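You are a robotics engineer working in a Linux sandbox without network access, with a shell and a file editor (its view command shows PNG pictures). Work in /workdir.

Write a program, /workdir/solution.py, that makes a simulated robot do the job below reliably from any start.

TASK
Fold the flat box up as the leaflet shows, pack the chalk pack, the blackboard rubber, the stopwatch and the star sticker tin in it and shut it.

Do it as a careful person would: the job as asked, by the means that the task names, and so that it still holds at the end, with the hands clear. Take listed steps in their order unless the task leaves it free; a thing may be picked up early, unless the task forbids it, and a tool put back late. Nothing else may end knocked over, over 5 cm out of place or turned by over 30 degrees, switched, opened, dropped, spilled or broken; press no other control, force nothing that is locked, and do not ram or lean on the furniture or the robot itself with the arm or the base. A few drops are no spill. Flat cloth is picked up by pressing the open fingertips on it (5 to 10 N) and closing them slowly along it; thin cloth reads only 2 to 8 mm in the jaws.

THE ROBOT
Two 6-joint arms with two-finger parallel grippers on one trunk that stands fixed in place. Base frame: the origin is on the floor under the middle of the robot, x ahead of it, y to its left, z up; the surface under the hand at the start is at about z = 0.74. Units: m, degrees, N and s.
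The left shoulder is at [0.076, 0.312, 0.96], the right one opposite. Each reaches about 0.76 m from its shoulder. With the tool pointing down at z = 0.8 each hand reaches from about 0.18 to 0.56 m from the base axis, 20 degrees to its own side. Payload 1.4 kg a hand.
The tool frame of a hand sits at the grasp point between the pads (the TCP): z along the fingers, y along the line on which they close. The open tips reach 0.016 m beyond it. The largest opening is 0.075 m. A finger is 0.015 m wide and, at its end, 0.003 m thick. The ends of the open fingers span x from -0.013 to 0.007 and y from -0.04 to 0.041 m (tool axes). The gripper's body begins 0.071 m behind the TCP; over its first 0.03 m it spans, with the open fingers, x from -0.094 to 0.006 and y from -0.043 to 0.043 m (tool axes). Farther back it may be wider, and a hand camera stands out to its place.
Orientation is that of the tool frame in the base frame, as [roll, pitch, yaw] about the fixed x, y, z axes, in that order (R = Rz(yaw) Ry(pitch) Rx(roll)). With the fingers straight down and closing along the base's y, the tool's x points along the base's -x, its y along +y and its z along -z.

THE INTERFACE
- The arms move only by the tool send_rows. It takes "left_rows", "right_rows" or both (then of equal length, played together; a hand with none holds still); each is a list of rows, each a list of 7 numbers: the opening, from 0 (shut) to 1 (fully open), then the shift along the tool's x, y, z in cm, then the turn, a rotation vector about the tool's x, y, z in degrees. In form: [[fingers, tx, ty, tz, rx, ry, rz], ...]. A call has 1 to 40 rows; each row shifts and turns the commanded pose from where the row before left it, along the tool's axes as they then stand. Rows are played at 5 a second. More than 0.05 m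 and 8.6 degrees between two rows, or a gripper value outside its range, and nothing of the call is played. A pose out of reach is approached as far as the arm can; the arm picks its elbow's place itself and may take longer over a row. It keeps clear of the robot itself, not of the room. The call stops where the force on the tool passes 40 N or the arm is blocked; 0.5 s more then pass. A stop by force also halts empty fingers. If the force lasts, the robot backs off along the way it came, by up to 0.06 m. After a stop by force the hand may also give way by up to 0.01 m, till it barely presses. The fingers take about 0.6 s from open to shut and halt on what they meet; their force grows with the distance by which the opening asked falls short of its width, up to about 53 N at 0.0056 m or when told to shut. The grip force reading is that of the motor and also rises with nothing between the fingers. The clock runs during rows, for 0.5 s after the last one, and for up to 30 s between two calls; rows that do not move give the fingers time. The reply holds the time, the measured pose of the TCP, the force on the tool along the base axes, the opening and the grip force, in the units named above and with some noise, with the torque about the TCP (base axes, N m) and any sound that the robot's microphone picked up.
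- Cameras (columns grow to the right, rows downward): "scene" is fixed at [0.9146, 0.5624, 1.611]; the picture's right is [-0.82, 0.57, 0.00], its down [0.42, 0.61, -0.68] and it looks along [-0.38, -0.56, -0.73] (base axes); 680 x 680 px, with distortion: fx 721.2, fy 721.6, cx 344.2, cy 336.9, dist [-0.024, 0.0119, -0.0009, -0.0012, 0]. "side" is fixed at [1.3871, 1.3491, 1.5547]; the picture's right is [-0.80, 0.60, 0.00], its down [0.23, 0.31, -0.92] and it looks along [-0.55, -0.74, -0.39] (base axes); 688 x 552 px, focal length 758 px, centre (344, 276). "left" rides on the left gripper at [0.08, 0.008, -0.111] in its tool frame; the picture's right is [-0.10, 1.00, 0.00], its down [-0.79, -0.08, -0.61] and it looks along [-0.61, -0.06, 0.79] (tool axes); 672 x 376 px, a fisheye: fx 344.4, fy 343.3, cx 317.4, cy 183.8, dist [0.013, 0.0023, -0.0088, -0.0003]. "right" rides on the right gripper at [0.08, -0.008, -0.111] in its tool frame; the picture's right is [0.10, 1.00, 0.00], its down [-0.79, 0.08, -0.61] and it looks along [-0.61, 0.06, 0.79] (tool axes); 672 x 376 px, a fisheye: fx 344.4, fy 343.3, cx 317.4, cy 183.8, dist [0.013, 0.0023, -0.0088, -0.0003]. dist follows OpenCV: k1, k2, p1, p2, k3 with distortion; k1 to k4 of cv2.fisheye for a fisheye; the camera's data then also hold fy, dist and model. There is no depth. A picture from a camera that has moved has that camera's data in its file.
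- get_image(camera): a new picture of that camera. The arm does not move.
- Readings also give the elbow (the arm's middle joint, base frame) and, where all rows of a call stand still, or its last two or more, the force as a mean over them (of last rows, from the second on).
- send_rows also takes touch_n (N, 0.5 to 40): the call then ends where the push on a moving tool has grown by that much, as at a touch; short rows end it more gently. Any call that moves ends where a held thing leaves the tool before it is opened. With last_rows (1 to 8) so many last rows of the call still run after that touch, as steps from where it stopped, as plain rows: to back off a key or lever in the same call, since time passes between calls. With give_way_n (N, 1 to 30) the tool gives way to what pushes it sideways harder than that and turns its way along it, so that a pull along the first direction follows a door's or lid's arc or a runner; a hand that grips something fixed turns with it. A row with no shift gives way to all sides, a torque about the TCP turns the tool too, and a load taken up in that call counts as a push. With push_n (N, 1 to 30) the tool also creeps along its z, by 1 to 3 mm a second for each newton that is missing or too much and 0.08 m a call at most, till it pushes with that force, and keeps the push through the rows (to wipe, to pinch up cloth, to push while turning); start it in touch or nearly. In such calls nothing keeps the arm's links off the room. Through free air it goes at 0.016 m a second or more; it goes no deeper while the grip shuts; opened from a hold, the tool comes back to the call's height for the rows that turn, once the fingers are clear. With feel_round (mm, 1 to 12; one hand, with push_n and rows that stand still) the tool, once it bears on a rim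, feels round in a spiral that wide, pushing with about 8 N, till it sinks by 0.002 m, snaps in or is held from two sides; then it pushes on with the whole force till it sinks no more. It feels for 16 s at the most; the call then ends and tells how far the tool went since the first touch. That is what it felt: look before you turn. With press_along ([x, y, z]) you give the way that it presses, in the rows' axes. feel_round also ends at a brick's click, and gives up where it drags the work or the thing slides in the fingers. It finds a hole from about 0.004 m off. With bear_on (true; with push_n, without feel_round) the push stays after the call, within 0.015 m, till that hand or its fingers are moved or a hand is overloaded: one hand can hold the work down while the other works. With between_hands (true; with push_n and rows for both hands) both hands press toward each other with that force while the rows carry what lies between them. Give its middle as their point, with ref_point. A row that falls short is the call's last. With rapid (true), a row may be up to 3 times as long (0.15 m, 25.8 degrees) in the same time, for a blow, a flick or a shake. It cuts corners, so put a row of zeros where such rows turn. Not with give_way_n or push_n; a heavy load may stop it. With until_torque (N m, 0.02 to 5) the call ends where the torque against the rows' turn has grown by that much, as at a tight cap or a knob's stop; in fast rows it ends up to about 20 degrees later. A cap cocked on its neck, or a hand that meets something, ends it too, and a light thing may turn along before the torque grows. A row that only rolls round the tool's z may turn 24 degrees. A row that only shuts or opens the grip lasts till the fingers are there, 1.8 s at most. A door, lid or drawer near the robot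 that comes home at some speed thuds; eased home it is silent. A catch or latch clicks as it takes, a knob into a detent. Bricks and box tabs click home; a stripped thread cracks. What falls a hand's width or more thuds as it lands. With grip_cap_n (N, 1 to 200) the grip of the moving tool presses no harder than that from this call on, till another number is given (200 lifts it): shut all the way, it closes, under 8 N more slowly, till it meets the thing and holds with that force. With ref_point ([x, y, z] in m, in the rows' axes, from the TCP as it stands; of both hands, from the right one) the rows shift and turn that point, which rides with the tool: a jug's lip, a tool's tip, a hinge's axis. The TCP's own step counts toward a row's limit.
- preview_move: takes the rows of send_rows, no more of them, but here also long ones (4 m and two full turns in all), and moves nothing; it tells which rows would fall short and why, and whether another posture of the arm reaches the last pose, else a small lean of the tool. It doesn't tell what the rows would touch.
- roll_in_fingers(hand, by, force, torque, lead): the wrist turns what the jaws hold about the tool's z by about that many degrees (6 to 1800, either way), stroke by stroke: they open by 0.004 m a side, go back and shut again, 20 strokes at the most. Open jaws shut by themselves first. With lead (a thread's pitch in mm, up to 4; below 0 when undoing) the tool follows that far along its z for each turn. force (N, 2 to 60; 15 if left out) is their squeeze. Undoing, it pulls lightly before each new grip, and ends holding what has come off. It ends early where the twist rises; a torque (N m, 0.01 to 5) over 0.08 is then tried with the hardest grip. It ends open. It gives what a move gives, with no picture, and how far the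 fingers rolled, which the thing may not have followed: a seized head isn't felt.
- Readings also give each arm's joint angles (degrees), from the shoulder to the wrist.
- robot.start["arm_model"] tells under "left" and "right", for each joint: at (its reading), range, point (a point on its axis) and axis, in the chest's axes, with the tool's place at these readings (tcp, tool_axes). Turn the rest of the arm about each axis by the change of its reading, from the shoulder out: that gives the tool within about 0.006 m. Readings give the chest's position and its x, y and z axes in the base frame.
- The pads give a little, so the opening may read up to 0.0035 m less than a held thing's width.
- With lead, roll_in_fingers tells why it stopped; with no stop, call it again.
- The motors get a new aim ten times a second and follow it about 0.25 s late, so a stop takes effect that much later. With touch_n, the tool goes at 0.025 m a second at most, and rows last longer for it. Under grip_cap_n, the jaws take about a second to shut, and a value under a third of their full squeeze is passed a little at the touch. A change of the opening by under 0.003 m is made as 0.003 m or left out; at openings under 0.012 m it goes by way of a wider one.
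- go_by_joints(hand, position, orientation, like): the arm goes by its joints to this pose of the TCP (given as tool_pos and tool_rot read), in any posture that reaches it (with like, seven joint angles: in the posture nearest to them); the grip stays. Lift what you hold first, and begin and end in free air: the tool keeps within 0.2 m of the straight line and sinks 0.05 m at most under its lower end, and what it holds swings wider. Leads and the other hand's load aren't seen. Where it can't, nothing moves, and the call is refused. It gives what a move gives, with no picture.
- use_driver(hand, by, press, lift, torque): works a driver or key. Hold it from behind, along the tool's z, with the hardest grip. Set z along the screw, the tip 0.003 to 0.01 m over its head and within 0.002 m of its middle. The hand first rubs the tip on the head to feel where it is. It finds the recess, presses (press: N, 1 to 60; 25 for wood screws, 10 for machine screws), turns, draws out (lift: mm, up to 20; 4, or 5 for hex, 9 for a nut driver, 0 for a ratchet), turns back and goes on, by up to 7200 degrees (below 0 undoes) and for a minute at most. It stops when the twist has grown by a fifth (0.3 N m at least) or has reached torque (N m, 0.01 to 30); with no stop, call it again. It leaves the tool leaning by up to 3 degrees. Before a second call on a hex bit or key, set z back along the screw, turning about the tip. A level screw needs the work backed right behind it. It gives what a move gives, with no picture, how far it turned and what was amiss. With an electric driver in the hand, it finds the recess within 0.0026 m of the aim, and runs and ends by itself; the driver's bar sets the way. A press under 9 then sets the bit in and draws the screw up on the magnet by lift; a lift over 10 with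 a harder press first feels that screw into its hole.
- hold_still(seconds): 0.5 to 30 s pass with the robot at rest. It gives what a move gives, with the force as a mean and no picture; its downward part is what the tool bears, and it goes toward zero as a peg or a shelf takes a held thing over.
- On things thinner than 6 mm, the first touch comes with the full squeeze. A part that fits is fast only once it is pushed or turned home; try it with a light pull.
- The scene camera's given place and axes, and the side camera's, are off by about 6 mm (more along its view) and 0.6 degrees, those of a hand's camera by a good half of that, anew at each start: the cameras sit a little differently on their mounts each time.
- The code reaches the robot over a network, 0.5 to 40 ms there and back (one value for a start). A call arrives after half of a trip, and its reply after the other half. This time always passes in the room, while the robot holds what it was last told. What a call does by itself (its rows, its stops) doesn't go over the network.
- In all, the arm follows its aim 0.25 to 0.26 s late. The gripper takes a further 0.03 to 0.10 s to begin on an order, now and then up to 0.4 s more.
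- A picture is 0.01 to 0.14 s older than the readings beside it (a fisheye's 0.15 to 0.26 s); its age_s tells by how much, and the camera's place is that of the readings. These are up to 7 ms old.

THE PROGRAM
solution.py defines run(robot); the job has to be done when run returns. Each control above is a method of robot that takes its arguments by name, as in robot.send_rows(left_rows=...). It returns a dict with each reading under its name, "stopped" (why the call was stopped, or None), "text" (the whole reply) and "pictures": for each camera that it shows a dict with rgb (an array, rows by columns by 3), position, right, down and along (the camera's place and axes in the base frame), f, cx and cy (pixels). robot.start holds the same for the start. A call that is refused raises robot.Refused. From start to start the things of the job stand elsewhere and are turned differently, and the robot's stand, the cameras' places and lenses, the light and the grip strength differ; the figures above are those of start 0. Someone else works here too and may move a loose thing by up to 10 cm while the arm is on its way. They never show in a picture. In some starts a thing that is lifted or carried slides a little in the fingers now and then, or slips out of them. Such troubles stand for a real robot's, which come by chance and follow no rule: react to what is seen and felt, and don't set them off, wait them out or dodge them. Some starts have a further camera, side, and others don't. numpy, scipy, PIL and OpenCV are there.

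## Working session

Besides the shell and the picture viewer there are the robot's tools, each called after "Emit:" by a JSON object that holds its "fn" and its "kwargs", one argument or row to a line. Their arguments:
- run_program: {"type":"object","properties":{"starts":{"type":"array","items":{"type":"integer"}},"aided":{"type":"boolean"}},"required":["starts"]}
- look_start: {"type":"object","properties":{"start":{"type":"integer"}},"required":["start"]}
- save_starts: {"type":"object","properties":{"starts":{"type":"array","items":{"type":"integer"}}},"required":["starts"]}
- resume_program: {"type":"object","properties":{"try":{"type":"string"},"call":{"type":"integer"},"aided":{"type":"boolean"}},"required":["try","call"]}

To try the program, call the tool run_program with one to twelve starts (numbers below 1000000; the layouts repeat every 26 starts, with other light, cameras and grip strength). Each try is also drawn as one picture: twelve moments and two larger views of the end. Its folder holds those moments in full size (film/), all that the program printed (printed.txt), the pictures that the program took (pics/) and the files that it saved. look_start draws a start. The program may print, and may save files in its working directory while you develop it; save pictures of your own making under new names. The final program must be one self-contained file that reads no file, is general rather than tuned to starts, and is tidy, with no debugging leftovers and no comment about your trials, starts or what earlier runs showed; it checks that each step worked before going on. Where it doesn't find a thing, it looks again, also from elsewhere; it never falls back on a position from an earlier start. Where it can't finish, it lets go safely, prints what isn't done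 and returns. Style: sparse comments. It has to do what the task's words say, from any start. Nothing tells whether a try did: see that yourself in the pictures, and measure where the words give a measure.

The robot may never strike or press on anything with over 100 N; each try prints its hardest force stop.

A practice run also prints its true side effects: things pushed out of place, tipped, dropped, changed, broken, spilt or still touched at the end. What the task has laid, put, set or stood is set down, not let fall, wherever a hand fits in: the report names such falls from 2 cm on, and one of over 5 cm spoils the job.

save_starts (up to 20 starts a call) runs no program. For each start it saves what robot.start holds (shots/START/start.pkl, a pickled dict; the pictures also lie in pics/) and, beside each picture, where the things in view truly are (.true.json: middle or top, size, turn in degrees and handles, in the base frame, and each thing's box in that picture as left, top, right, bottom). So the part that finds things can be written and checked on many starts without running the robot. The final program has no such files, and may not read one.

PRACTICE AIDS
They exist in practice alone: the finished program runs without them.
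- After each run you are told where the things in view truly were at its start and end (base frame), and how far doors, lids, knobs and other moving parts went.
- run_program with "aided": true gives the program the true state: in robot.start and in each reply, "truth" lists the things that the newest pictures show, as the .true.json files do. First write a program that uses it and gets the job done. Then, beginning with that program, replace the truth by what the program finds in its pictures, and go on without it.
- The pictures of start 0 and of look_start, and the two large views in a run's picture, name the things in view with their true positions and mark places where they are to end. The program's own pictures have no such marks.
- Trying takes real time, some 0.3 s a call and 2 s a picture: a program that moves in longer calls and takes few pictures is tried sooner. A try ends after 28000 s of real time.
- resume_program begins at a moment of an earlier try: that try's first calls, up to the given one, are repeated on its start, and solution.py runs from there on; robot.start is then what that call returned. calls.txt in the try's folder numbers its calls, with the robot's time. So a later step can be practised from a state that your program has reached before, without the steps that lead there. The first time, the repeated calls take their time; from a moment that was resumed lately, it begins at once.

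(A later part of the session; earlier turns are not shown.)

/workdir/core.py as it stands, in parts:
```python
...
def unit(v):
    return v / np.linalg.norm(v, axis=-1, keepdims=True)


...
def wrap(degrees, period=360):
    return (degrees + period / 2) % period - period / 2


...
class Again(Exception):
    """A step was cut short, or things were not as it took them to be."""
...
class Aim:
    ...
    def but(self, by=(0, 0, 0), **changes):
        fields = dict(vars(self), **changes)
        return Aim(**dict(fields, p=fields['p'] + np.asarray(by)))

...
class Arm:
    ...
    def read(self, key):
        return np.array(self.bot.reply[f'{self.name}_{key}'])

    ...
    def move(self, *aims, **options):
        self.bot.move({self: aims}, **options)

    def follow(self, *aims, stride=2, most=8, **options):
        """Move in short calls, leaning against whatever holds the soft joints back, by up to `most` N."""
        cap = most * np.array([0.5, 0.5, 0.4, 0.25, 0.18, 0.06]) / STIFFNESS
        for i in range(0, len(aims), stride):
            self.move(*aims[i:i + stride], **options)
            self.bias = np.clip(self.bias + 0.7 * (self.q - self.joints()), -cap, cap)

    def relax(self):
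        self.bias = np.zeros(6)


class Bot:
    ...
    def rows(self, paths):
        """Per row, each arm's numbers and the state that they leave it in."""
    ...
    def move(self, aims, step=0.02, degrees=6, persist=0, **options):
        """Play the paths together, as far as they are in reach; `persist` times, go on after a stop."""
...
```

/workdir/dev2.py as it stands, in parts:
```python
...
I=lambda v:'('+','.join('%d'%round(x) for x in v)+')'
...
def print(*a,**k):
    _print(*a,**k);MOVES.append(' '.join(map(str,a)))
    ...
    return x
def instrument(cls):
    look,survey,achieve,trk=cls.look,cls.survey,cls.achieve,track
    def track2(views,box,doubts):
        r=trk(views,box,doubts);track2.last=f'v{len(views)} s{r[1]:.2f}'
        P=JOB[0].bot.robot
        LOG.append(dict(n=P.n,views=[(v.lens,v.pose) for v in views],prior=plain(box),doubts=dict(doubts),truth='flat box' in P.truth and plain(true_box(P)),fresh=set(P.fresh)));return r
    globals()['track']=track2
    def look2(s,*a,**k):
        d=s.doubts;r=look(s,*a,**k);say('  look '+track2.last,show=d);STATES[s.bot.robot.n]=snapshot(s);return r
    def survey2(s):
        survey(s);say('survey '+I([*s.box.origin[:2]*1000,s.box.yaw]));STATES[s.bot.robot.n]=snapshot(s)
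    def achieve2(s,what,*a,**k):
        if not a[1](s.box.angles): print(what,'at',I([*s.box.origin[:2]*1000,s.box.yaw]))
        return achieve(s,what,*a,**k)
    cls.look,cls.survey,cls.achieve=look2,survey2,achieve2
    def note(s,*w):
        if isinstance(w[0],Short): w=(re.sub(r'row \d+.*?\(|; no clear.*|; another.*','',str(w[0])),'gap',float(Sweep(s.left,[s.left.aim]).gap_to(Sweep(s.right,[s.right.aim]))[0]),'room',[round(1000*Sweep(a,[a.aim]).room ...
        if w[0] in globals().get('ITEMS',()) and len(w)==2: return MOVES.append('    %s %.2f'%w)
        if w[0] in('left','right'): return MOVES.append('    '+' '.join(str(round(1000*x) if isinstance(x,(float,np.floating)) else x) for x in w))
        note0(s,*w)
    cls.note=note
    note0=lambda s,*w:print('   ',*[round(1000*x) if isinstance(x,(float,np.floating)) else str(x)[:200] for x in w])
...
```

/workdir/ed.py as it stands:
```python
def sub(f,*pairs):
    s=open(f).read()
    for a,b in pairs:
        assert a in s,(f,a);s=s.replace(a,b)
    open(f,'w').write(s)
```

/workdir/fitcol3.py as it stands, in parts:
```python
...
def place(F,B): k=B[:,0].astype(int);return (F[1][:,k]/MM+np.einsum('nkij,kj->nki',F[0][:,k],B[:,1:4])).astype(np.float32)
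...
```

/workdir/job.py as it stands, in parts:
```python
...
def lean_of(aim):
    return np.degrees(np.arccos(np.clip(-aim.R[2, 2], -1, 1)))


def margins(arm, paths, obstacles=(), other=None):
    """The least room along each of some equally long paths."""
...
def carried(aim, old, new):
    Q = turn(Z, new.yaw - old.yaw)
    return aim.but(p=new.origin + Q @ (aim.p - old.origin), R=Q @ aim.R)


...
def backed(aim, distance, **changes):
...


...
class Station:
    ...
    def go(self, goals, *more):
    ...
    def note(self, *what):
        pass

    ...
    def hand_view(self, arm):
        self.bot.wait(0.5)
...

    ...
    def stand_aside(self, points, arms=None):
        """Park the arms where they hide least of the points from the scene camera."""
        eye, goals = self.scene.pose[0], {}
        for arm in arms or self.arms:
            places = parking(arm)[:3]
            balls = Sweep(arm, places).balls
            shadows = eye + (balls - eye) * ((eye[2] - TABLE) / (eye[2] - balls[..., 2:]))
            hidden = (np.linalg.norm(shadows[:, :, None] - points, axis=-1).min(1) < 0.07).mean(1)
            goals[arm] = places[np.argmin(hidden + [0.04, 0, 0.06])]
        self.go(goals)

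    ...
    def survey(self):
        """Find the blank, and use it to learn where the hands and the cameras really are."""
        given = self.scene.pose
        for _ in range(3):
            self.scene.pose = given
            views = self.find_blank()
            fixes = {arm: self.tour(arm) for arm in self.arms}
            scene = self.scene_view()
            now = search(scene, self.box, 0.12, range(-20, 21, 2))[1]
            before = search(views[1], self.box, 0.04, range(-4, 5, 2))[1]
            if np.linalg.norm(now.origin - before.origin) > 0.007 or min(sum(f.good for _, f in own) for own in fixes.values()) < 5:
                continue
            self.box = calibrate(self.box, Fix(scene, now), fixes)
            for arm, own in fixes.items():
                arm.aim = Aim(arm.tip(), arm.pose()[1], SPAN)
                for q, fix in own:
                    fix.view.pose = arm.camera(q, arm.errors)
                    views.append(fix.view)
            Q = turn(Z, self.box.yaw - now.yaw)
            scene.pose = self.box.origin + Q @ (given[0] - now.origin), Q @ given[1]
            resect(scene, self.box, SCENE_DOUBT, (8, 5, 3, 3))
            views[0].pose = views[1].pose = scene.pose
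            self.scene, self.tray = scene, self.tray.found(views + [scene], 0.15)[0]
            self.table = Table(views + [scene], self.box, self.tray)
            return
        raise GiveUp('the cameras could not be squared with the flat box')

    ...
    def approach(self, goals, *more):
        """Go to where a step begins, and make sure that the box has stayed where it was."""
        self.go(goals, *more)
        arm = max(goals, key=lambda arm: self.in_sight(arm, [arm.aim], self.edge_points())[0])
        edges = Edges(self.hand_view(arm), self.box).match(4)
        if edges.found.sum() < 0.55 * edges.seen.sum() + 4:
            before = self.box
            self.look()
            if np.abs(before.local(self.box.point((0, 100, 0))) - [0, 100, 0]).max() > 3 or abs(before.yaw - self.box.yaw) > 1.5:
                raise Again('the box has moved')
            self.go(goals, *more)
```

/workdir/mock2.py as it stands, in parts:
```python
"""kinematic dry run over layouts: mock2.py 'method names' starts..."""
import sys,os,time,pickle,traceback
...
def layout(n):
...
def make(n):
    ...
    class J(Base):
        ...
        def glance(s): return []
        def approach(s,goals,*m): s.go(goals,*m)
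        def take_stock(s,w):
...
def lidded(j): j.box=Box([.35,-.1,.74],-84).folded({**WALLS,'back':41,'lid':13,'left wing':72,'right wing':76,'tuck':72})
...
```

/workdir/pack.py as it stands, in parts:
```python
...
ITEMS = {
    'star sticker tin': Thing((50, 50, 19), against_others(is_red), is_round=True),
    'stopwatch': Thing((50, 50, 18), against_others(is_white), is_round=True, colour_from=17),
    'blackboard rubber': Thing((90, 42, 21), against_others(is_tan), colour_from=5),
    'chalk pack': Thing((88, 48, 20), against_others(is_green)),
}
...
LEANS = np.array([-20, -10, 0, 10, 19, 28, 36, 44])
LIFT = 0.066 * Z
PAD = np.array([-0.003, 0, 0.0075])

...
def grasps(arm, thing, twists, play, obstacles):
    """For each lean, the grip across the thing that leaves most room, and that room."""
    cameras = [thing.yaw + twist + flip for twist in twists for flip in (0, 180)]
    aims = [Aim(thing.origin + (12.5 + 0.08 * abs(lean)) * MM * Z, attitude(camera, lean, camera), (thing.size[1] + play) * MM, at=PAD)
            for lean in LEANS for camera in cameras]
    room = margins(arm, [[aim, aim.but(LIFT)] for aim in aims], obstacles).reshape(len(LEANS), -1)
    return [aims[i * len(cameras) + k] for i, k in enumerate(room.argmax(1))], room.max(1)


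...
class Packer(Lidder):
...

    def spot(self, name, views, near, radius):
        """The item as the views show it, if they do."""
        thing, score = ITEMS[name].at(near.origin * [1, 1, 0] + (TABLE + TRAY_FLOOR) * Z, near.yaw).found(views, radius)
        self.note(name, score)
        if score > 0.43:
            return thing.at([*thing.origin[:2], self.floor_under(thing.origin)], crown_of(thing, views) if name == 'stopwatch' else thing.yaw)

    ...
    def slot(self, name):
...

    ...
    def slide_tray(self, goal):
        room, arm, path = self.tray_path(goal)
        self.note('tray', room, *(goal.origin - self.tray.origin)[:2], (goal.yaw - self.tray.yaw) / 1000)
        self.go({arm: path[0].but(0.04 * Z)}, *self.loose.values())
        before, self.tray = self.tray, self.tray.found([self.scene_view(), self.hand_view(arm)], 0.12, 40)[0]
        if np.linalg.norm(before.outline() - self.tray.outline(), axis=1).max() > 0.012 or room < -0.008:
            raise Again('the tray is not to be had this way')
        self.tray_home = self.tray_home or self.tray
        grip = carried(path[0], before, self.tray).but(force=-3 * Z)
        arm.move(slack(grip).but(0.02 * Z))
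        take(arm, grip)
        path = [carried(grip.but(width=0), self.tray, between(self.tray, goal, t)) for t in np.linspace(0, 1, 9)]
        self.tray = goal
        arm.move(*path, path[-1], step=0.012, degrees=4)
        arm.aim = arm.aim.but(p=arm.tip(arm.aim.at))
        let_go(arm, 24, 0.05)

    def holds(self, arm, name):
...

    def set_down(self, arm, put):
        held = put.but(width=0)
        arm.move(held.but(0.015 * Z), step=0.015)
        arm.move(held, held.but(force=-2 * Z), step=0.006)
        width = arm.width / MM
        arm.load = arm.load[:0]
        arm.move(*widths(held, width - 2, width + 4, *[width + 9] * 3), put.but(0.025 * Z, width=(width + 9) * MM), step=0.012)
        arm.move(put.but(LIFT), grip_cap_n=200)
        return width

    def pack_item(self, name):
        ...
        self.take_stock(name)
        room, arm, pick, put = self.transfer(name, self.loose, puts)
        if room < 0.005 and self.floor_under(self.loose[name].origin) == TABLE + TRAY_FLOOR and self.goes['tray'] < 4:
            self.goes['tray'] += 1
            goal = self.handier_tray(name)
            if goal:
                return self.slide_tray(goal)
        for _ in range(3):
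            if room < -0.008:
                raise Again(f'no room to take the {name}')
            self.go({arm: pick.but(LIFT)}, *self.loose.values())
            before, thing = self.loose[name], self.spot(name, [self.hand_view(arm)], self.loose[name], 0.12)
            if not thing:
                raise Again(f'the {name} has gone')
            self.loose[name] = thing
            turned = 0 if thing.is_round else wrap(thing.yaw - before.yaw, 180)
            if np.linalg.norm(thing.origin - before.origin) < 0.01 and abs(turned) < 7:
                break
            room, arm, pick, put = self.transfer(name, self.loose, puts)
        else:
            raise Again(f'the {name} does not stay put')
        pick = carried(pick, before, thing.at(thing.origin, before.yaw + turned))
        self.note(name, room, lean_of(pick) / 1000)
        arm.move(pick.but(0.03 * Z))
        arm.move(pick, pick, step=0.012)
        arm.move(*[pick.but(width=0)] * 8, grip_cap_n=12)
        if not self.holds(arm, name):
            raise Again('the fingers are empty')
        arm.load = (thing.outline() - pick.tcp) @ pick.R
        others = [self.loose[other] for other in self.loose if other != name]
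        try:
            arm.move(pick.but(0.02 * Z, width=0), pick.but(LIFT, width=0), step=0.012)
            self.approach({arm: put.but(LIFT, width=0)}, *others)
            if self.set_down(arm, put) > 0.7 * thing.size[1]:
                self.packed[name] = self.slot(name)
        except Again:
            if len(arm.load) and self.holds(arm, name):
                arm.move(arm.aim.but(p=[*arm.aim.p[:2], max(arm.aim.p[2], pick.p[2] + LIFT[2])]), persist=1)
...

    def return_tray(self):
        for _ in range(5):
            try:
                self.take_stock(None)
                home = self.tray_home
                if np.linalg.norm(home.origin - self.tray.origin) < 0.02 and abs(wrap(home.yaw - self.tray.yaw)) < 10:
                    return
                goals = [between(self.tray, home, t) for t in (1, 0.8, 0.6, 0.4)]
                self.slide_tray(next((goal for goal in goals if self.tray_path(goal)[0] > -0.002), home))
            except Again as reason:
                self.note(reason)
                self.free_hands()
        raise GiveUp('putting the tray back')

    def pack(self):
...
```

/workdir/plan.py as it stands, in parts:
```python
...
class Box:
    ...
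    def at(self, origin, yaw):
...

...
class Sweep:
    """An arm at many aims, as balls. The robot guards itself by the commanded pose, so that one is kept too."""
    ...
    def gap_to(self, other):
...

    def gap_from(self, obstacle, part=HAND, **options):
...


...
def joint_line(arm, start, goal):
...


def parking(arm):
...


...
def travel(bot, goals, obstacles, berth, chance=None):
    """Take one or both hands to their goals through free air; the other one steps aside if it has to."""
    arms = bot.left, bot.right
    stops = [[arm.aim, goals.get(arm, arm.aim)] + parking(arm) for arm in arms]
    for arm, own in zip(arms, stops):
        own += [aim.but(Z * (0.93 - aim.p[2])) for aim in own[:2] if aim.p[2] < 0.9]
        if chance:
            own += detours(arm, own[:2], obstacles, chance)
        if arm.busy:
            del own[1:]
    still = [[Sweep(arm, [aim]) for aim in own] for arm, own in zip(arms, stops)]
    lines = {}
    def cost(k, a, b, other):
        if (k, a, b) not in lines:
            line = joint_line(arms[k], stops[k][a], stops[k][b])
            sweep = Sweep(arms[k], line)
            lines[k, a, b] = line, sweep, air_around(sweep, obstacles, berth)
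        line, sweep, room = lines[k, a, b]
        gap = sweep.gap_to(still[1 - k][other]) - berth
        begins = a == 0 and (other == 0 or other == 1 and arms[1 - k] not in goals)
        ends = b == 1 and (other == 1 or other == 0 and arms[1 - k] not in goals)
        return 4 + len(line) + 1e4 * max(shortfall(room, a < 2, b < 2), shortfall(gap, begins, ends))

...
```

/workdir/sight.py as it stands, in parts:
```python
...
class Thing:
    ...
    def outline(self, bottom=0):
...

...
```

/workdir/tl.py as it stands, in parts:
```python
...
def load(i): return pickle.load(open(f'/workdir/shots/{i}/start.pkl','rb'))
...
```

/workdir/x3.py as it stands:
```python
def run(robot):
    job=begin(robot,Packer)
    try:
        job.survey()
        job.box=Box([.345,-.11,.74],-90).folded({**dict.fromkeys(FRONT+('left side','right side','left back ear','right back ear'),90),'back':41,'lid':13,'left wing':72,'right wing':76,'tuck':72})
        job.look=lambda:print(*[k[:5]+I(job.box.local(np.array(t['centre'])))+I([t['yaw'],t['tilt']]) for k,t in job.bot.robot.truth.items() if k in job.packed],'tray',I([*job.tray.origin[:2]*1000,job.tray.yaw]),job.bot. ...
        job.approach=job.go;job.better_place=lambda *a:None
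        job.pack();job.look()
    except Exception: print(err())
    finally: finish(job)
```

```bash
cd /workdir; ls runs/073_start0/pics | tail -8; ls runs/073_start13/pics | tail -4;  ls runs/073_start20/pics | tail -22; grep -h -E "tin 0|rubber 0|watch 0|pack 0" runs/073_start{0,20}/moves.txt | head -60 | paste -sd' ' | sed 's/  */ /g'; grep -n -B1 -A3 "preview" runs/073_start0/calls.txt | sed -n 1,10p | cut -c1-200
```

```text
181_scene.json
181_scene.png
185_left.json
185_left.png
193_scene.json
193_scene.png
197_left.json
197_left.png
188_scene.json
188_scene.png
192_left.json
192_left.png
214_left.json
214_left.png
221_scene.json
221_scene.png
225_left.json
225_left.png
232_scene.json
232_scene.png
236_left.json
236_left.png
243_scene.json
243_scene.png
247_left.json
247_left.png
254_scene.json
254_scene.png
258_left.json
258_left.png
265_scene.json
265_scene.png
269_left.json
269_left.png
 star sticker tin 0.63 stopwatch 0.82 blackboard rubber 0.72 chalk pack 0.86 star sticker tin 0.34 star sticker tin 0.63 stopwatch 0.82 blackboard rubber 0.72 chalk pack 0.86 star sticker tin 0.32 star sticker tin 0.63 stopwatch 0.82 blackboard rubber 0.72 chalk pack 0.86 star sticker tin 0.32 star sticker tin 0.63 stopwatch 0.82 blackboard rubber 0.72 chalk pack 0.86 star sticker tin 0.34 star sticker tin 0.63 stopwatch 0.82 blackboard rubber 0.72 chalk pack 0.86 star sticker tin 0.35 star sticker tin 0.63 stopwatch 0.82 blackboard rubber 0.72 chalk pack 0.86 star sticker tin 0.34 star sticker tin 0.63 stopwatch 0.82 blackboard rubber 0.72 chalk pack 0.86 star sticker tin 0.31 star sticker tin 0.65 stopwatch 0.72 blackboard rubber 0.66 chalk pack 0.82 star sticker tin 0.69 stopwatch 0.72 blackboard rubber 0.71 chalk pack 0.87 star sticker tin 0.47 stopwatch 0.72 blackboard rubber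 0.71 chalk pack 0.87 stopwatch 0.74 blackboard rubber 0.71 chalk pack 0.87 blackboard rubber 0.24 blackboard rubber 0.71 chalk pack 0.87 blackboard rubber 0.24 blackboard rubber 0.71 chalk pack 0.87 blackboard rubber 0.26 blackboard rubber 0.71 chalk pack 0.87 blackboard rubber 0.26
1:1 0.2 s preview_move
2-2 2.5 s send_rows
3:3 2.6 s preview_move
4-4 4.3 s send_rows
5-5 4.3 s get_image
6:6 9.5 s preview_move
7-7 11.9 s send_rows
8-8 12.9 s hold_still
9-9 12.9 s get_image
10:10 13.8 s preview_move
```

```bash
cd /workdir; python - <<'E'
import cv2,numpy as np
f=['073_start0/pics/185_left.png','073_start13/pics/192_left.png','073_start20/pics/269_left.png']
import glob
g=sorted(glob.glob('runs/073_start20/pics/*_left.png'));print([x[-12:-9] for x in g])
ims=[cv2.imread('runs/'+x) for x in f]+[cv2.imread(x) for x in g[-10:-7]]
cv2.imwrite('v/a.png',np.vstack([np.hstack(ims[i:i+2]) for i in(0,2,4)]))
E
```

```text
['000', '010', '015', '019', '027', '031', '036', '041', '046', '051', '138', '170', '202', '214', '225', '236', '247', '258', '269']
```

View /workdir/v/a.png

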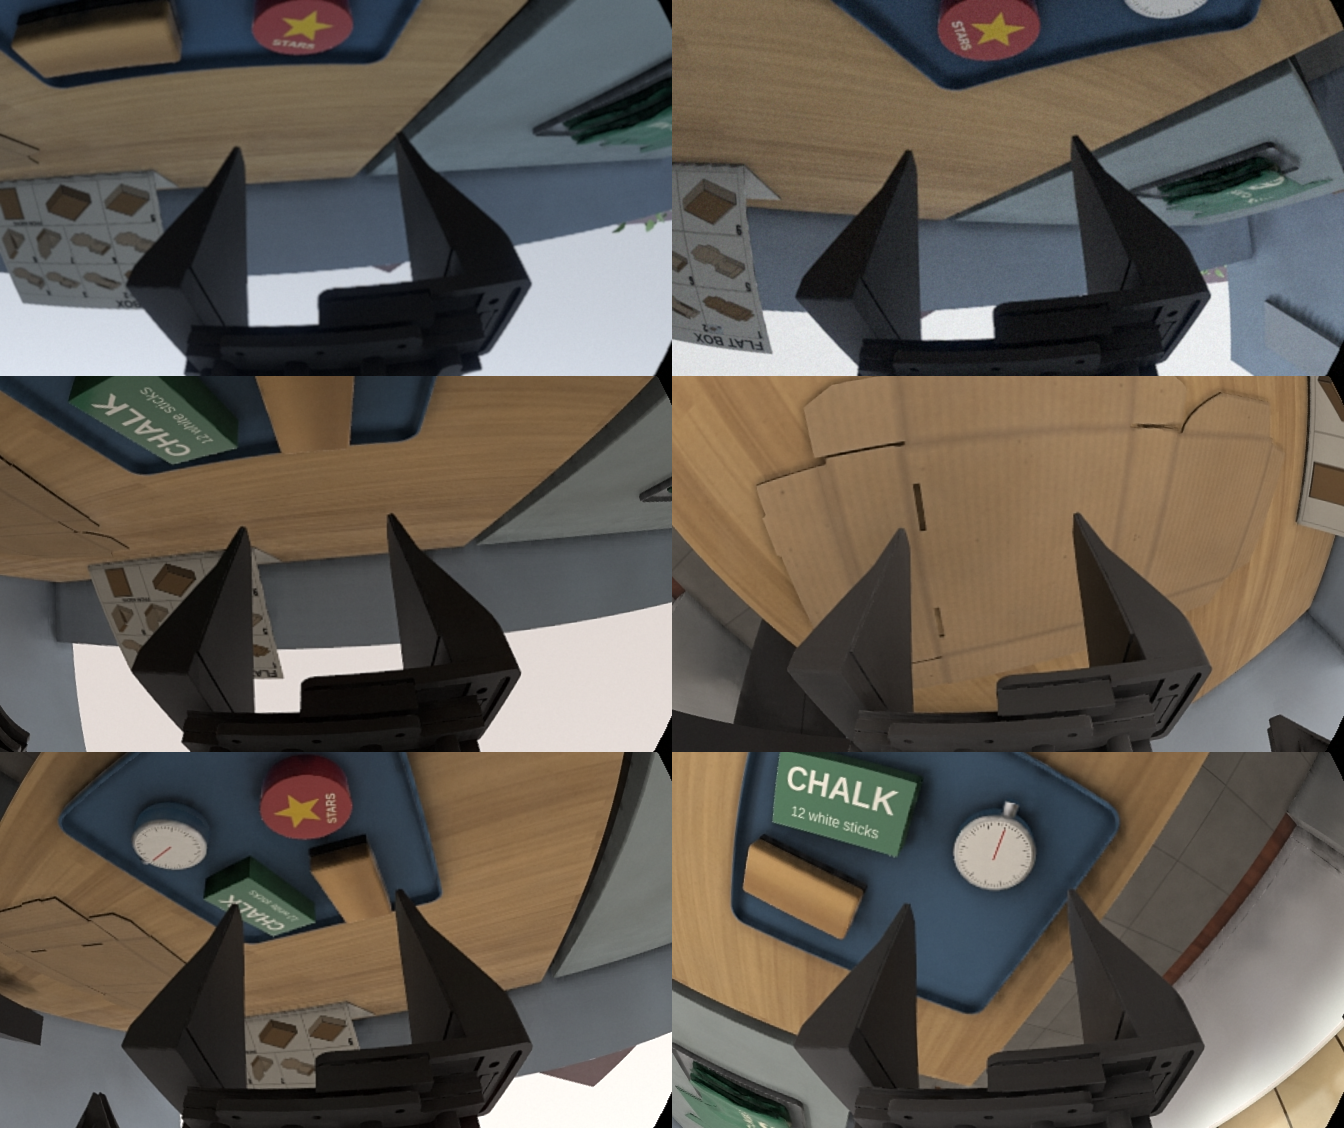

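```bash
cd /workdir; grep -A32 "    tray " runs/073_start20/moves.txt | cut -c1-150 | sed 's/ d(.*B=0 lid=0//; s/ d([^|]*|/ |/' ; python - <<'E'
import cv2,numpy as np
ims=[cv2.imread(f'runs/073_start20/pics/{x}_left.png') for x in ('138',)]+[cv2.imread(x) for x in sorted(__import__('glob').glob('runs/073_start13/pics/1*_left.png'))[:1]]
cv2.imwrite('v/a.png',np.hstack(ims))
E
ls runs/073_start20/pics | sed -n 40,60p | paste -sd' '
```

```text
    tray 27 -90 165 37
  . #91 |r (-133,-98,202) F(5,-2,-1) w75
  . #93 |r (-190,199,60) F(9,-9,0) w26
  . #98 |r (-188,204,25) F(-2,1,1) w26
  . #100 |r (-185,201,3) F(-2,2,4) w26
  . #102 |r (-187,202,3) F(8,-10,3) w2
  . #104 |r (-256,101,5) F(4,3,3) w2
  . #106 |r (-229,81,40) F(-5,5,-1) w24
tray (561,148,-41) [0.588, 0.105, 0.746] 131.0
  . #108 |l (-384,18,203) F(0,2,2) w75
  . #110 |r (-226,79,202) F(5,-4,-3) w24
  . #112 |r (164,21,204) F(-1,4,1) w24
    star sticker tin 0.69
    stopwatch 0.72
    blackboard rubber 0.71
    chalk pack 0.87
  . #115 |l (-295,249,90) F(-1,-12,-2) w70
    star sticker tin 0.47
    star sticker tin 16 28
  . #119 |l (-294,246,51) F(0,3,1) w70
  . #121 |l (-296,247,20) F(0,1,3) w70
  . #123 |l (-296,245,16) F(0,-4,1) w49
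  . #125 |l (-296,245,79) F(0,-2,-2) w49
  . #127 |l (-86,-98,203) F(6,3,2) w49
  . #129 |l (47,29,88) F(-9,-6,-1) w49
  . #131 |l (53,35,32) F(0,0,1) w49
  . #133 |l (54,35,19) F(-2,-1,5) w49
  . #135 |l (53,36,39) F(-1,0,-2) w58
  . #137 |l (53,36,80) F(-1,-1,-2) w58
star (65,34,12)(129,0) tray (590,113,-49) [0.588, 0.105, 0.746] 131.0
packing the stopwatch at (345,-110,-90)
  . #139 |l (-384,21,204) F(2,5,1) w58
  . #141 |r (165,19,203) F(0,2,0) w24
083_right.png 088_right.json 088_right.png 092_right.json 092_right.png 097_right.json 097_right.png 101_scene.json 101_scene.png 107_scene.json 107_scene.png 113_scene.json 113_scene.png 115_right.json 115_right.png 134_scene.json 134_scene.png 138_left.json 138_left.png 166_scene.json 166_scene.png
```

View /workdir/runs/073_start20/film.png

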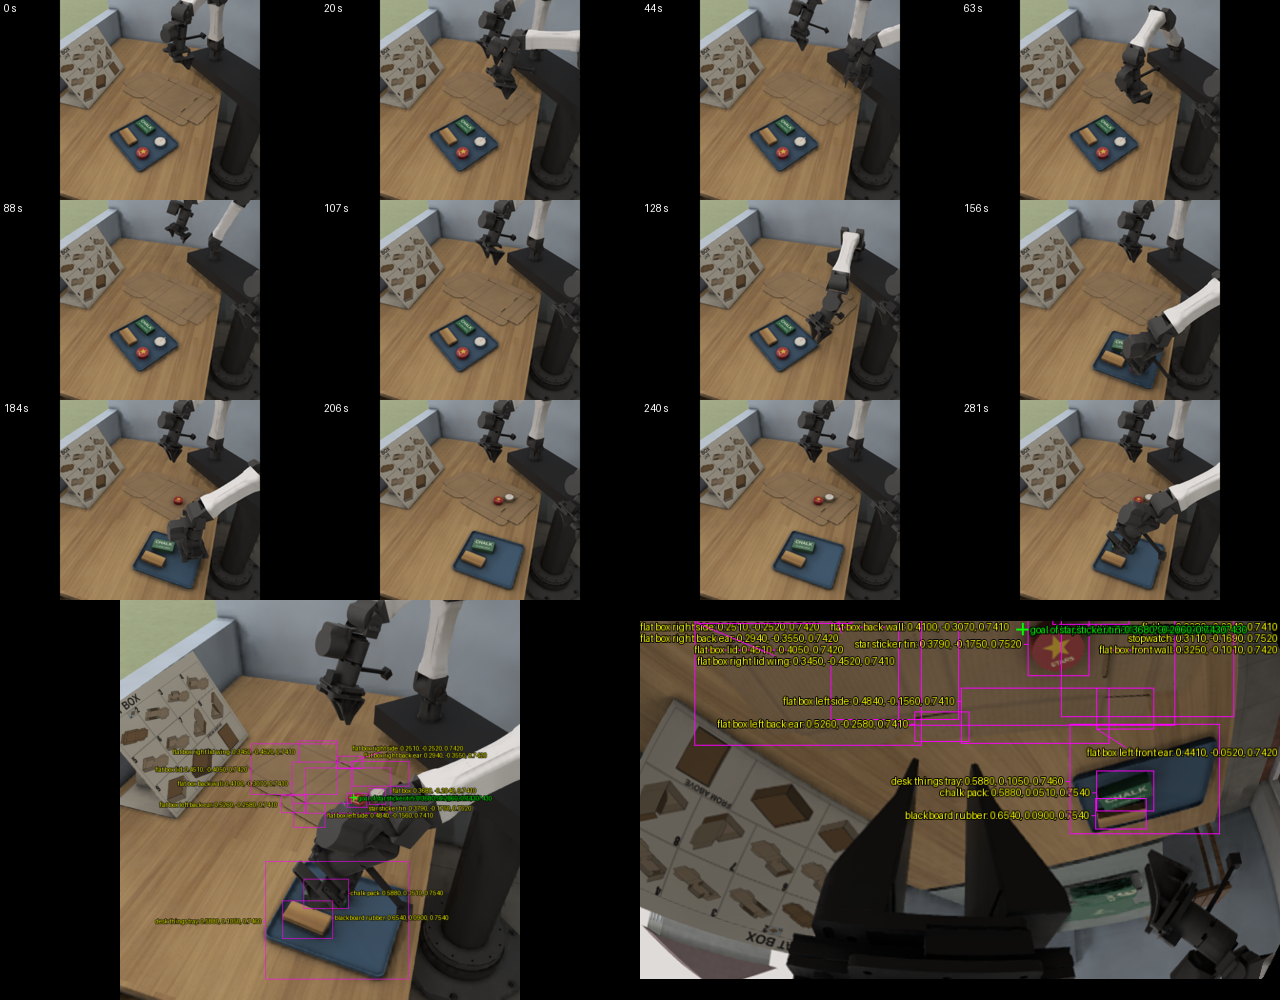

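```bash
cd /workdir; ls runs/073_start0; export OMP_NUM_THREADS=1 OPENBLAS_NUM_THREADS=1
python - <<'E'
from ed import sub
sub('plan.py',("ends = b == 1 and (other == 1 or other == 0 and arms[1 - k] not in goals)","ends = b == 1 and (arms[1 - k].busy or other == 1 and arms[1 - k] in goals)"))
sub('job.py',("""            goals[arm] = places[np.argmin(hidden + [0.04, 0, 0.06])]
""","""            there = np.array([np.linalg.norm(place.p - arm.aim.p) < 0.01 for place in places])
            goals[arm] = places[np.argmin(hidden + [0.04, 0, 0.06] - 0.07 * there)]
"""))
s=open('pack.py').read()
a=s.index("        for _ in range(3):\n            if room < -0.008");b=s.index("    def return_tray")
s=s[:a]+'''        if room < -0.008:
            raise Again(f'no room to take the {name}')
        self.note(name, room, lean_of(pick) / 1000)
        others = [self.loose[other] for other in self.loose if other != name]
        self.go({arm: backed(pick, STAND_OFF), self.other(arm): parking(self.other(arm))[0]}, *self.loose.values())
        pick = self.pick_up(arm, name, pick)
        try:
            arm.move(pick.but(0.02 * Z), pick.but(LIFT), step=0.012)
            self.carry_low(arm, put.but(LIFT, width=0), others)
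            self.approach({arm: arm.aim}, *others)
            if self.set_down(arm, put) > 0.7 * ITEMS[name].size[1]:
                self.packed[name] = self.slot(name)
        except Again:
            if len(arm.load) and self.holds(arm, name):
                arm.move(arm.aim.but(p=[*arm.aim.p[:2], max(arm.aim.p[2], pick.p[2] + LIFT[2])]), persist=1)
                self.carry_low(arm, pick.but(LIFT), others)
                self.set_down(arm, pick)
            raise
        finally:
            arm.load = arm.load[:0]

'''+s[b:]
s=s.replace('''    def set_down(self, arm, put):''','''    def pick_up(self, arm, name, pick):
        """Check with the hand's camera that the item is still there, and close gently on it."""
        before, thing = self.loose[name], self.spot(name, [self.hand_view(arm)], self.loose[name], 0.12, 0.3)
        turned = 0 if before.is_round or not thing else wrap(thing.yaw - before.yaw, 180)
        if not thing or np.linalg.norm(thing.origin - before.origin) > 0.025 or abs(turned) > 15:
            raise Again(f'the {name} has moved')
        pick = carried(pick, before, thing.at(thing.origin, before.yaw + turned))
        arm.move(backed(pick, 0.045))
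        arm.move(pick, pick, step=0.012)
        pick = pick.but(width=0)
        arm.move(*[pick] * 8, grip_cap_n=12)
        if not self.holds(arm, name):
            raise Again('the fingers are empty')
        arm.load = (thing.outline() - pick.tcp) @ pick.R
        return pick

    def carry_low(self, arm, goal, others):
        """Keep the load just clear of the walls and over the table, in case it slips."""
        start, line = arm.aim, joint_line(arm, arm.aim, goal)
        shares, aside = np.linspace(0, 1, len(line)), unit(np.cross(goal.p - start.p, Z))
        paths = [[goal.but(p=start.p + (goal.p - start.p) * t + (up * Z + out * aside) * np.sin(np.pi * t), R=aim.R)
                  for t, aim in zip(shares, line)] for up, out in product((0, 0.025, 0.06), (0, 0.03, -0.03, 0.07, -0.07))]
        other = Sweep(self.other(arm), [self.other(arm).aim])
        for path in paths:
            room = margins(arm, [[aim] for aim in path], [self.box, *self.around, *others], other)
            if room.min() > min(0.012, room[0] - 0.003, room[-1] - 0.003):
                return arm.move(*path, step=0.03)
        self.go({arm: goal}, *others)

    def set_down(self, arm, put):''')
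s=s.replace("near, radius):","near, radius, least=0.43):").replace("score > 0.43:","score > least:")
s=s.replace("LIFT = 0.066 * Z\n","LIFT, STAND_OFF = 0.066 * Z, 0.068\n")
s=s.replace("[[aim, aim.but(LIFT)] for aim in aims]","[[aim, aim.but(LIFT), backed(aim, STAND_OFF * (play > 10))] for aim in aims]")
s=s.replace("""        arm.move(*path, path[-1], step=0.012, degrees=4)
        arm.aim =""","""        arm.follow(*path, path[-1], path[-1], step=0.012, degrees=4, most=6)
        arm.relax()
        arm.aim =""")
s=s.replace("arm.move(put.but(LIFT), grip_cap_n=200)","arm.move(arm.aim.but(p=put.p + LIFT), grip_cap_n=200)")
open('pack.py','w').write(s)
sub('plan.py',('''    stops = [[arm.aim, goals.get(arm, arm.aim)] + parking(arm) for arm in arms]''','''    goals = {arm: goal for arm, goal in goals.items() if goal is not arm.aim}
    stops = [[arm.aim, goals.get(arm, arm.aim)] + parking(arm) for arm in arms]''')) if 0 else None
sub('job.py',('''        self.go(goals, *more)
        arm = max(goals''','''        self.go(goals, *more)
        self.confirm(goals, *more)

    def confirm(self, goals, *more):
        arm = max(goals'''))
sub('pack.py',("self.approach({arm: arm.aim}, *others)","self.confirm({arm: arm.aim}, *others)"))
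sub('mock2.py',("def approach(s,goals,*m): s.go(goals,*m)","def confirm(s,*a): pass\n        def carry_low(s,*a):\n            go=s.go;s.go=lambda *b:(setattr(s,'out',s.out+'HIGH'),go(*b));Base.carry_low(s,*a);del s.go"))
sub('x3.py',("job.approach=job.go;","job.confirm=lambda *a:None;"))
sub('dev2.py',("""        if isinstance(w[0],Short): w=(""","""        if isinstance(w[0],Short):
            k=min(int(n) for n in re.findall(r'fall short\\D*(\\d+)',str(w[0])))-1;row=LASTROWS[0][min(k,len(LASTROWS[0])-1)]
            w=(re.sub(r'would fall short|the arm would|; short.*','',str(w[0])),[(I(np.degrees(v[1]['q'])),round(1000*Sweep(a,[v[1]['aim']]).room[0]),round(1000*Sweep(a,[v[1]['aim']]).gap_to(Sweep(s.other(a),[s.other(a).aim]))[0])) for a,v in row.items()],[I(np.degrees(a.q)) for a in s.arms])
        if 0: w=("""),("def instrument(cls):\n","LASTROWS=[0]\ndef instrument(cls):\n    rows=Bot.rows\n    def rows2(s,p): LASTROWS[0]=rows(s,p);return LASTROWS[0]\n    Bot.rows=rows2\n"))
E
python mock2.py 'lidded(j);j.pack()' | cut -c1-220
```

```text
calls.txt
film
film.png
log.pkl
moves.txt
pics
printed.txt
solution.py
state.pkl
0: |sst s(7,44)HIGH 11 |ps s(13,28) 12 |br t(49,-75,2,-20) b(14,10) 12 |cp c(10,0) 11 t(63,75,-2,20) [166c 5e 6s]
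1: |sstc t(19,-64,142,0)c s(16,28) 7(320,-125,-91) |ps s(13,19) 12 |br b(14,10) 11 |cp c(11,28) 11 t(34,64,-142,0) [196c 11e 9s]
2: |sstc s(15,36) 7(340,-125,-91) |ps s(13,19) 12 |br !no room to take the blackboard rubber !no room to take the blackboard rubber !no room to take the blackboard rubber !no room to take the blackboard rubber !no room t
3: |sstc s(16,28) 7(340,-125,-91) |ps s(13,19) 12 |br b(7,44) 11 |cp c(12,19) 11 [120c 7e 3s]
4: |sstc s(16,28) 7(340,-125,-91) |ps s(12,36) 12 |br !no room to take the blackboard rubber !no room to take the blackboard rubber !no room to take the blackboard rubber !no room to take the blackboard rubber !no room t
5: |sstc s(7,44)HIGH 7(330,-135,-88) |ps s(13,28) 12 |br t(15,-16,69,-53) b(14,10) 11 |cp c(12,10) 11 t(39,16,-69,53) [178c 7e 7s]
6: |sst s(16,28) 11 |ps s(13,19)HIGH 12 |br b(16,0) 12 |cp c(10,0) 11 [114c 4e 2s]
7: |sstc s(7,44) 7(340,-125,-91) |ps s(3,44) 12 |br !no room to take the blackboard rubber !no room to take the blackboard rubber !no room to take the blackboard rubber !no room to take the blackboard rubber !no room to 
8: |sstc s(16,28) 7(340,-125,-91) |ps s(13,19) 12 |br b(12,19) 11 |cp c(10,0) 11 [120c 7e 3s]
9: |sstc s(7,44)HIGH 7(340,-125,-91) |ps s(13,28) 12 |br t(23,-43,71,-74) b(17,19) 11 |cp c(10,0) 11 t(23,43,-71,74) [184c 8e 8s]
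10: |sstc s(20,20) 7(340,-125,-91) |ps s(14,19) 12 |br b(14,10) 11 |cp c(10,0) 11 [122c 8e 3s]
11: |sstc s(16,28) 7(340,-125,-91) |ps s(14,19) 12 |br b(14,10) 11 |cp c(12,19) 11 [124c 7e 3s]
12: |sstc !no room to take the star sticker tin !no room to take the star sticker tin !no room to take the star sticker tin !no room to take the star sticker tin !no room to take the star sticker tin !no room to take the
13: |sstc !no room to take the star sticker tin !no room to take the star sticker tin !no room to take the star sticker tin !no room to take the star sticker tin !no room to take the star sticker tin !no room to take the
14: |sstc s(15,28) 7(350,-125,-91) |ps s(13,19) 12 |br t(53,-32,41,8) b(14,10) 11 |cp c(10,0) 11 t(59,32,-41,-8) [176c 9e 6s]
15: |sstc s(7,44)HIGH 7(340,-125,-91) |ps s(3,44) 12 |br b(10,19) 11 |cp c(12,19) 11 [122c 7e 3s]
16: |sstc s(15,36) 7(350,-125,-91) |ps !no room to take the stopwatch !no room to take the stopwatch !no room to take the stopwatch !no room to take the stopwatch !no room to take the stopwatch !no room to take the stopw
17: |sstc s(7,44)HIGH 7(350,-125,-91) |ps s(13,28) 12 |br !no room to take the blackboard rubber !no room to take the blackboard rubber !no room to take the blackboard rubber !no room to take the blackboard rubber !no ro
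18: |sstc s(16,28) 7(340,-125,-91) |ps s(13,19) 12 |br b(14,10) 11 |cp c(10,0) 11 [122c 7e 3s]
19: |sstc s(-5,36) 3(390,-125,-94) |ps s(13,28) 8 |br !no room to take the blackboard rubber !no room to take the blackboard rubber !no room to take the blackboard rubber !no room to take the blackboard rubber !no room t
20: |sstc !no room to take the star sticker tin !no room to take the star sticker tin !no room to take the star sticker tin !no room to take the star sticker tin !no room to take the star sticker tin !no room to take the
21: |sst s(15,36)HIGH 11 |ps t(17,-91,-15,-4) s(13,28) 12 |br b(16,0) 12 |cp c(12,10) 11 t(51,91,15,4) [166c 5e 6s]
22: |sstc s(22,0) 12(330,-105,-91) |ps s(12,0) 12 |br b(17,28) 12 |cp c(10,0) 11 [124c 8e 2s]
23: |sstc s(7,44) 7(340,-125,-91) |ps s(-7,36) 12 |br b(9,36) 11 |cp c(12,19) 11 [124c 7e 2s]
24: |sstc s(16,28) 7(340,-125,-91) |ps s(13,19) 12 |br b(17,19) 11 |cp c(10,0) 11 [122c 8e 2s]
25: |sstc s(16,28) 7(340,-125,-91) |ps t(46,-70,40,-27) s(14,10) 12 |br b(14,10) 11 |cp c(12,19) 11 t(71,70,-40,27) [180c 8e 6s]
```

```bash
cd /workdir; export OMP_NUM_THREADS=1 OPENBLAS_NUM_THREADS=1; rm v/lay*.pkl; python - <<'E'
import sys;sys.argv=['','']
from mock2 import *
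for n in range(26): layout(n)
E
python mock2.py 'lidded(j);j.pack()' | cut -c1-200
```

```text
0: |sst s(7,44)HIGH 11 |ps s(13,28) 12 |br t(49,-75,2,-20) b(14,10) 12 |cp c(10,0) 11 t(63,75,-2,20) [166c 5e 5s]
1: |sstc t(19,-64,142,0)c s(16,28) 7(320,-125,-91) |ps s(13,19) 12 |br b(14,10) 11 |cp c(11,28) 11 t(34,64,-142,0) [196c 11e 9s]
2: |sst s(15,36)HIGH 11 |ps s(12,0)HIGH 12 |br t(30,-100,105,-20) b(14,10) 12 |cp c(10,0) 11 t(30,100,-105,20) [168c 5e 6s]
3: |sst s(16,28) 11 |ps s(12,0) 12 |br b(7,44)HIGH 12 |cp c(12,19) 11 [110c 4e 2s]
4: |sst s(16,28) 11 |ps s(12,36)HIGH 12 |br t(18,-54,24,19) b(16,0) 12 |cp c(11,28) 11 t(59,54,-24,-19) [166c 5e 5s]
5: |sstc s(7,44)HIGH 7(330,-135,-88) |ps s(13,28) 12 |br t(15,-16,69,-53) b(14,10) 11 |cp c(12,10) 11 t(39,16,-69,53) [178c 7e 6s]
6: |sst s(16,28) 11 |ps s(13,19)HIGH 12 |br b(16,0) 12 |cp c(10,0) 11 [114c 4e 2s]
7: |sst s(15,36) 11 |ps s(13,19) 12 |br t(49,-86,16,-10) b(16,0) 12 |cp c(10,0) 11 t(64,86,-16,10) [164c 5e 5s]
8: |sst s(16,28)HIGH 11 |ps s(13,19) 12 |br b(12,19) 12 |cp c(10,0) 11 [110c 4e 2s]
9: |sstc s(7,44) 7(380,-125,-112) |psc s(8,28) 8(380,-145,-88) |br t(16,2,33,-28) b(11,28) 9 |cp c(12,10) 11 t(29,-2,-33,28) [198c 53e 7s]
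10: |sstc s(20,20) 7(340,-125,-91) |ps s(14,19) 12 |br b(14,10) 11 |cp c(10,0) 11 [122c 9e 2s]
11: |sstc s(16,28) 7(340,-115,-91) |ps s(14,19) 12 |br b(14,10) 11 |cp c(12,19) 11 [124c 7e 2s]
12: |sst t(16,-124,42,-27) s(15,36)HIGH 11 |ps s(13,28) 12 |br b(16,0) 12 |cp c(12,10) 11 t(32,124,-42,27) [168c 5e 5s]
13: |sst t(13,-111,60,7) s(15,36)HIGH 11 |ps s(13,19) 12 |br b(14,10) 12 |cp c(10,0) 11 t(45,111,-60,-7) [166c 5e 11s]
14: |sstc s(15,28) 7(350,-125,-88) |ps s(13,19) 12 |br t(51,-16,50,-14) b(14,10) 11 |cp c(10,0) 11 t(71,16,-50,14) [176c 12e 6s]
15: |sstc s(7,44)HIGH 12(320,-105,-88) |ps s(7,44) 14 |br t(12,-16,50,-14) b(14,10) 12 |cp c(12,10) 11 t(21,16,-50,14) [182c 7e 5s]
16: |sstc s(15,36) 7(350,-115,-91) |ps s(12,36) 12 |br b(14,10) 11 |cp c(12,10) 11 [120c 8e 2s]
17: |sstc s(7,44)HIGH 7(360,-125,-91) |ps s(13,28) 12 |br t(45,-110,59,-10) b(17,28) 11 |cp c(11,28) 11 t(52,110,-59,10) [180c 9e 6s]
18: |sst s(16,28) 11 |ps s(13,19) 12 |br b(16,0) 12 |cp c(10,0) 11 [108c 4e 2s]
19: |sstc s(16,28) 7(440,-75,-97) |psc s(11,28) 8(400,-155,-91) |brc t(18,-67,13,9) b(8,36) 7(410,-145,-88) |cp c(11,28) 11 t(18,67,-13,-9) [202c 62e 8s]
20: |sst t(21,-130,172,64) s(16,28) 11 |ps s(13,28) 12 |br b(12,19) 12 |cp c(12,19) 11 t(22,130,-172,-64) [168c 5e 6s]
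21: |sst s(15,36)HIGH 11 |ps t(17,-91,-15,-4) s(13,28) 12 |br b(16,0) 12 |cp c(12,10) 11 t(51,91,15,4) [166c 5e 6s]
22: |sstc s(22,0) 12(330,-105,-91) |ps s(12,0) 12 |br b(17,28) 12 |cp c(10,0) 11 [124c 8e 2s]
23: |sst s(7,44)HIGH 11 |ps s(13,28) 12 |br t(14,-11,0,-44) b(14,10) 12 |cp c(12,10) 11 t(27,11,0,44) [166c 5e 4s]
24: |sst s(16,28) 11 |ps s(12,0) 12 |br b(17,19) 12 |cp c(10,0) 11 [110c 4e 2s]
25: |sstc s(16,28) 10(330,-115,-94) |ps t(45,-38,48,-1) s(13,19) 12 |br b(14,10) 11 |cp c(11,28) 11 t(71,38,-48,1) [180c 9e 6s]
```

```bash
cd /workdir; export OMP_NUM_THREADS=1 OPENBLAS_NUM_THREADS=1
cat > t4.py <<'E'
import sys;sys.argv=['','']
from mock2 import *
for n in(0,2,6,8):
  j=make(n);lidded(j);cl=j.carry_low
  def c2(arm,goal,others):
    start,line=arm.aim,joint_line(arm,arm.aim,goal);n0=len(j.out);ld=arm.load;cl(arm,goal,others)
    if 'HIGH' in j.out[n0:]:
        path=[goal.but(p=start.p+(goal.p-start.p)*t,R=a.R) for t,a in zip(np.linspace(0,1,len(line)),line)];S=Sweep(arm,path)
        print(n,I(1000*S.room),I(1000*S.gap_from(j.box)),[round(1000*S.gap_from(o).min()) for o in j.around+others],I([lean_of(a) for a in path]))
  j.carry_low=c2;j.pack()
E
python t4.py
```

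```text
0 (38,58,72,83,92,98,101,103,102,99,79,49) (158,118,79,41,3,-20,-19,-4,0,22,18,27) [135, 42, 65, 42, 71] (44,41,39,37,36,35,35,36,37,39,41,44)
2 (42,66,83,96,104,110,113,113,110,98) (109,69,33,-4,-21,-17,0,18,19,27) [175, 45, 54, 46, 45] (36,36,36,36,35,35,36,36,36,36)
2 (18,24,23,21,17,12,6,-2,-13,-28,-33,-38,-42,-45,-47,-49,-49,-49,-48,-45,-42,-39,-34,-29,-21,-5,3,9,14,17,20,22,13) (23,11,0,-10,-14,-22,-22,-15,-10,-14,-13,-12,-12,-9,-6,0,0,7,18,20,19,19,20,25,34,44,53,55,59,51,42,35,28) [177, 46, 88, 46] (0,0,0,0,0,0,0,0,0,0,0,0,0,0,0,0,0,0,0,0,0,0,0,0,0,0,0,0,0,0,0,0,0)
6 (61,66,69,71,72,71,69,65,60,52,40,23) (31,5,-17,-18,-6,7,21,20,36,51,46,28) [176, 45, 87, 64] (19,18,17,16,15,15,15,15,16,17,18,19)
8 (24,54,72,84,91,95,95,91,84,72) (137,95,53,13,-25,-21,0,19,20,27) [160, 45, 66, 45, 78] (28,28,28,28,28,28,28,28,28,28)
```

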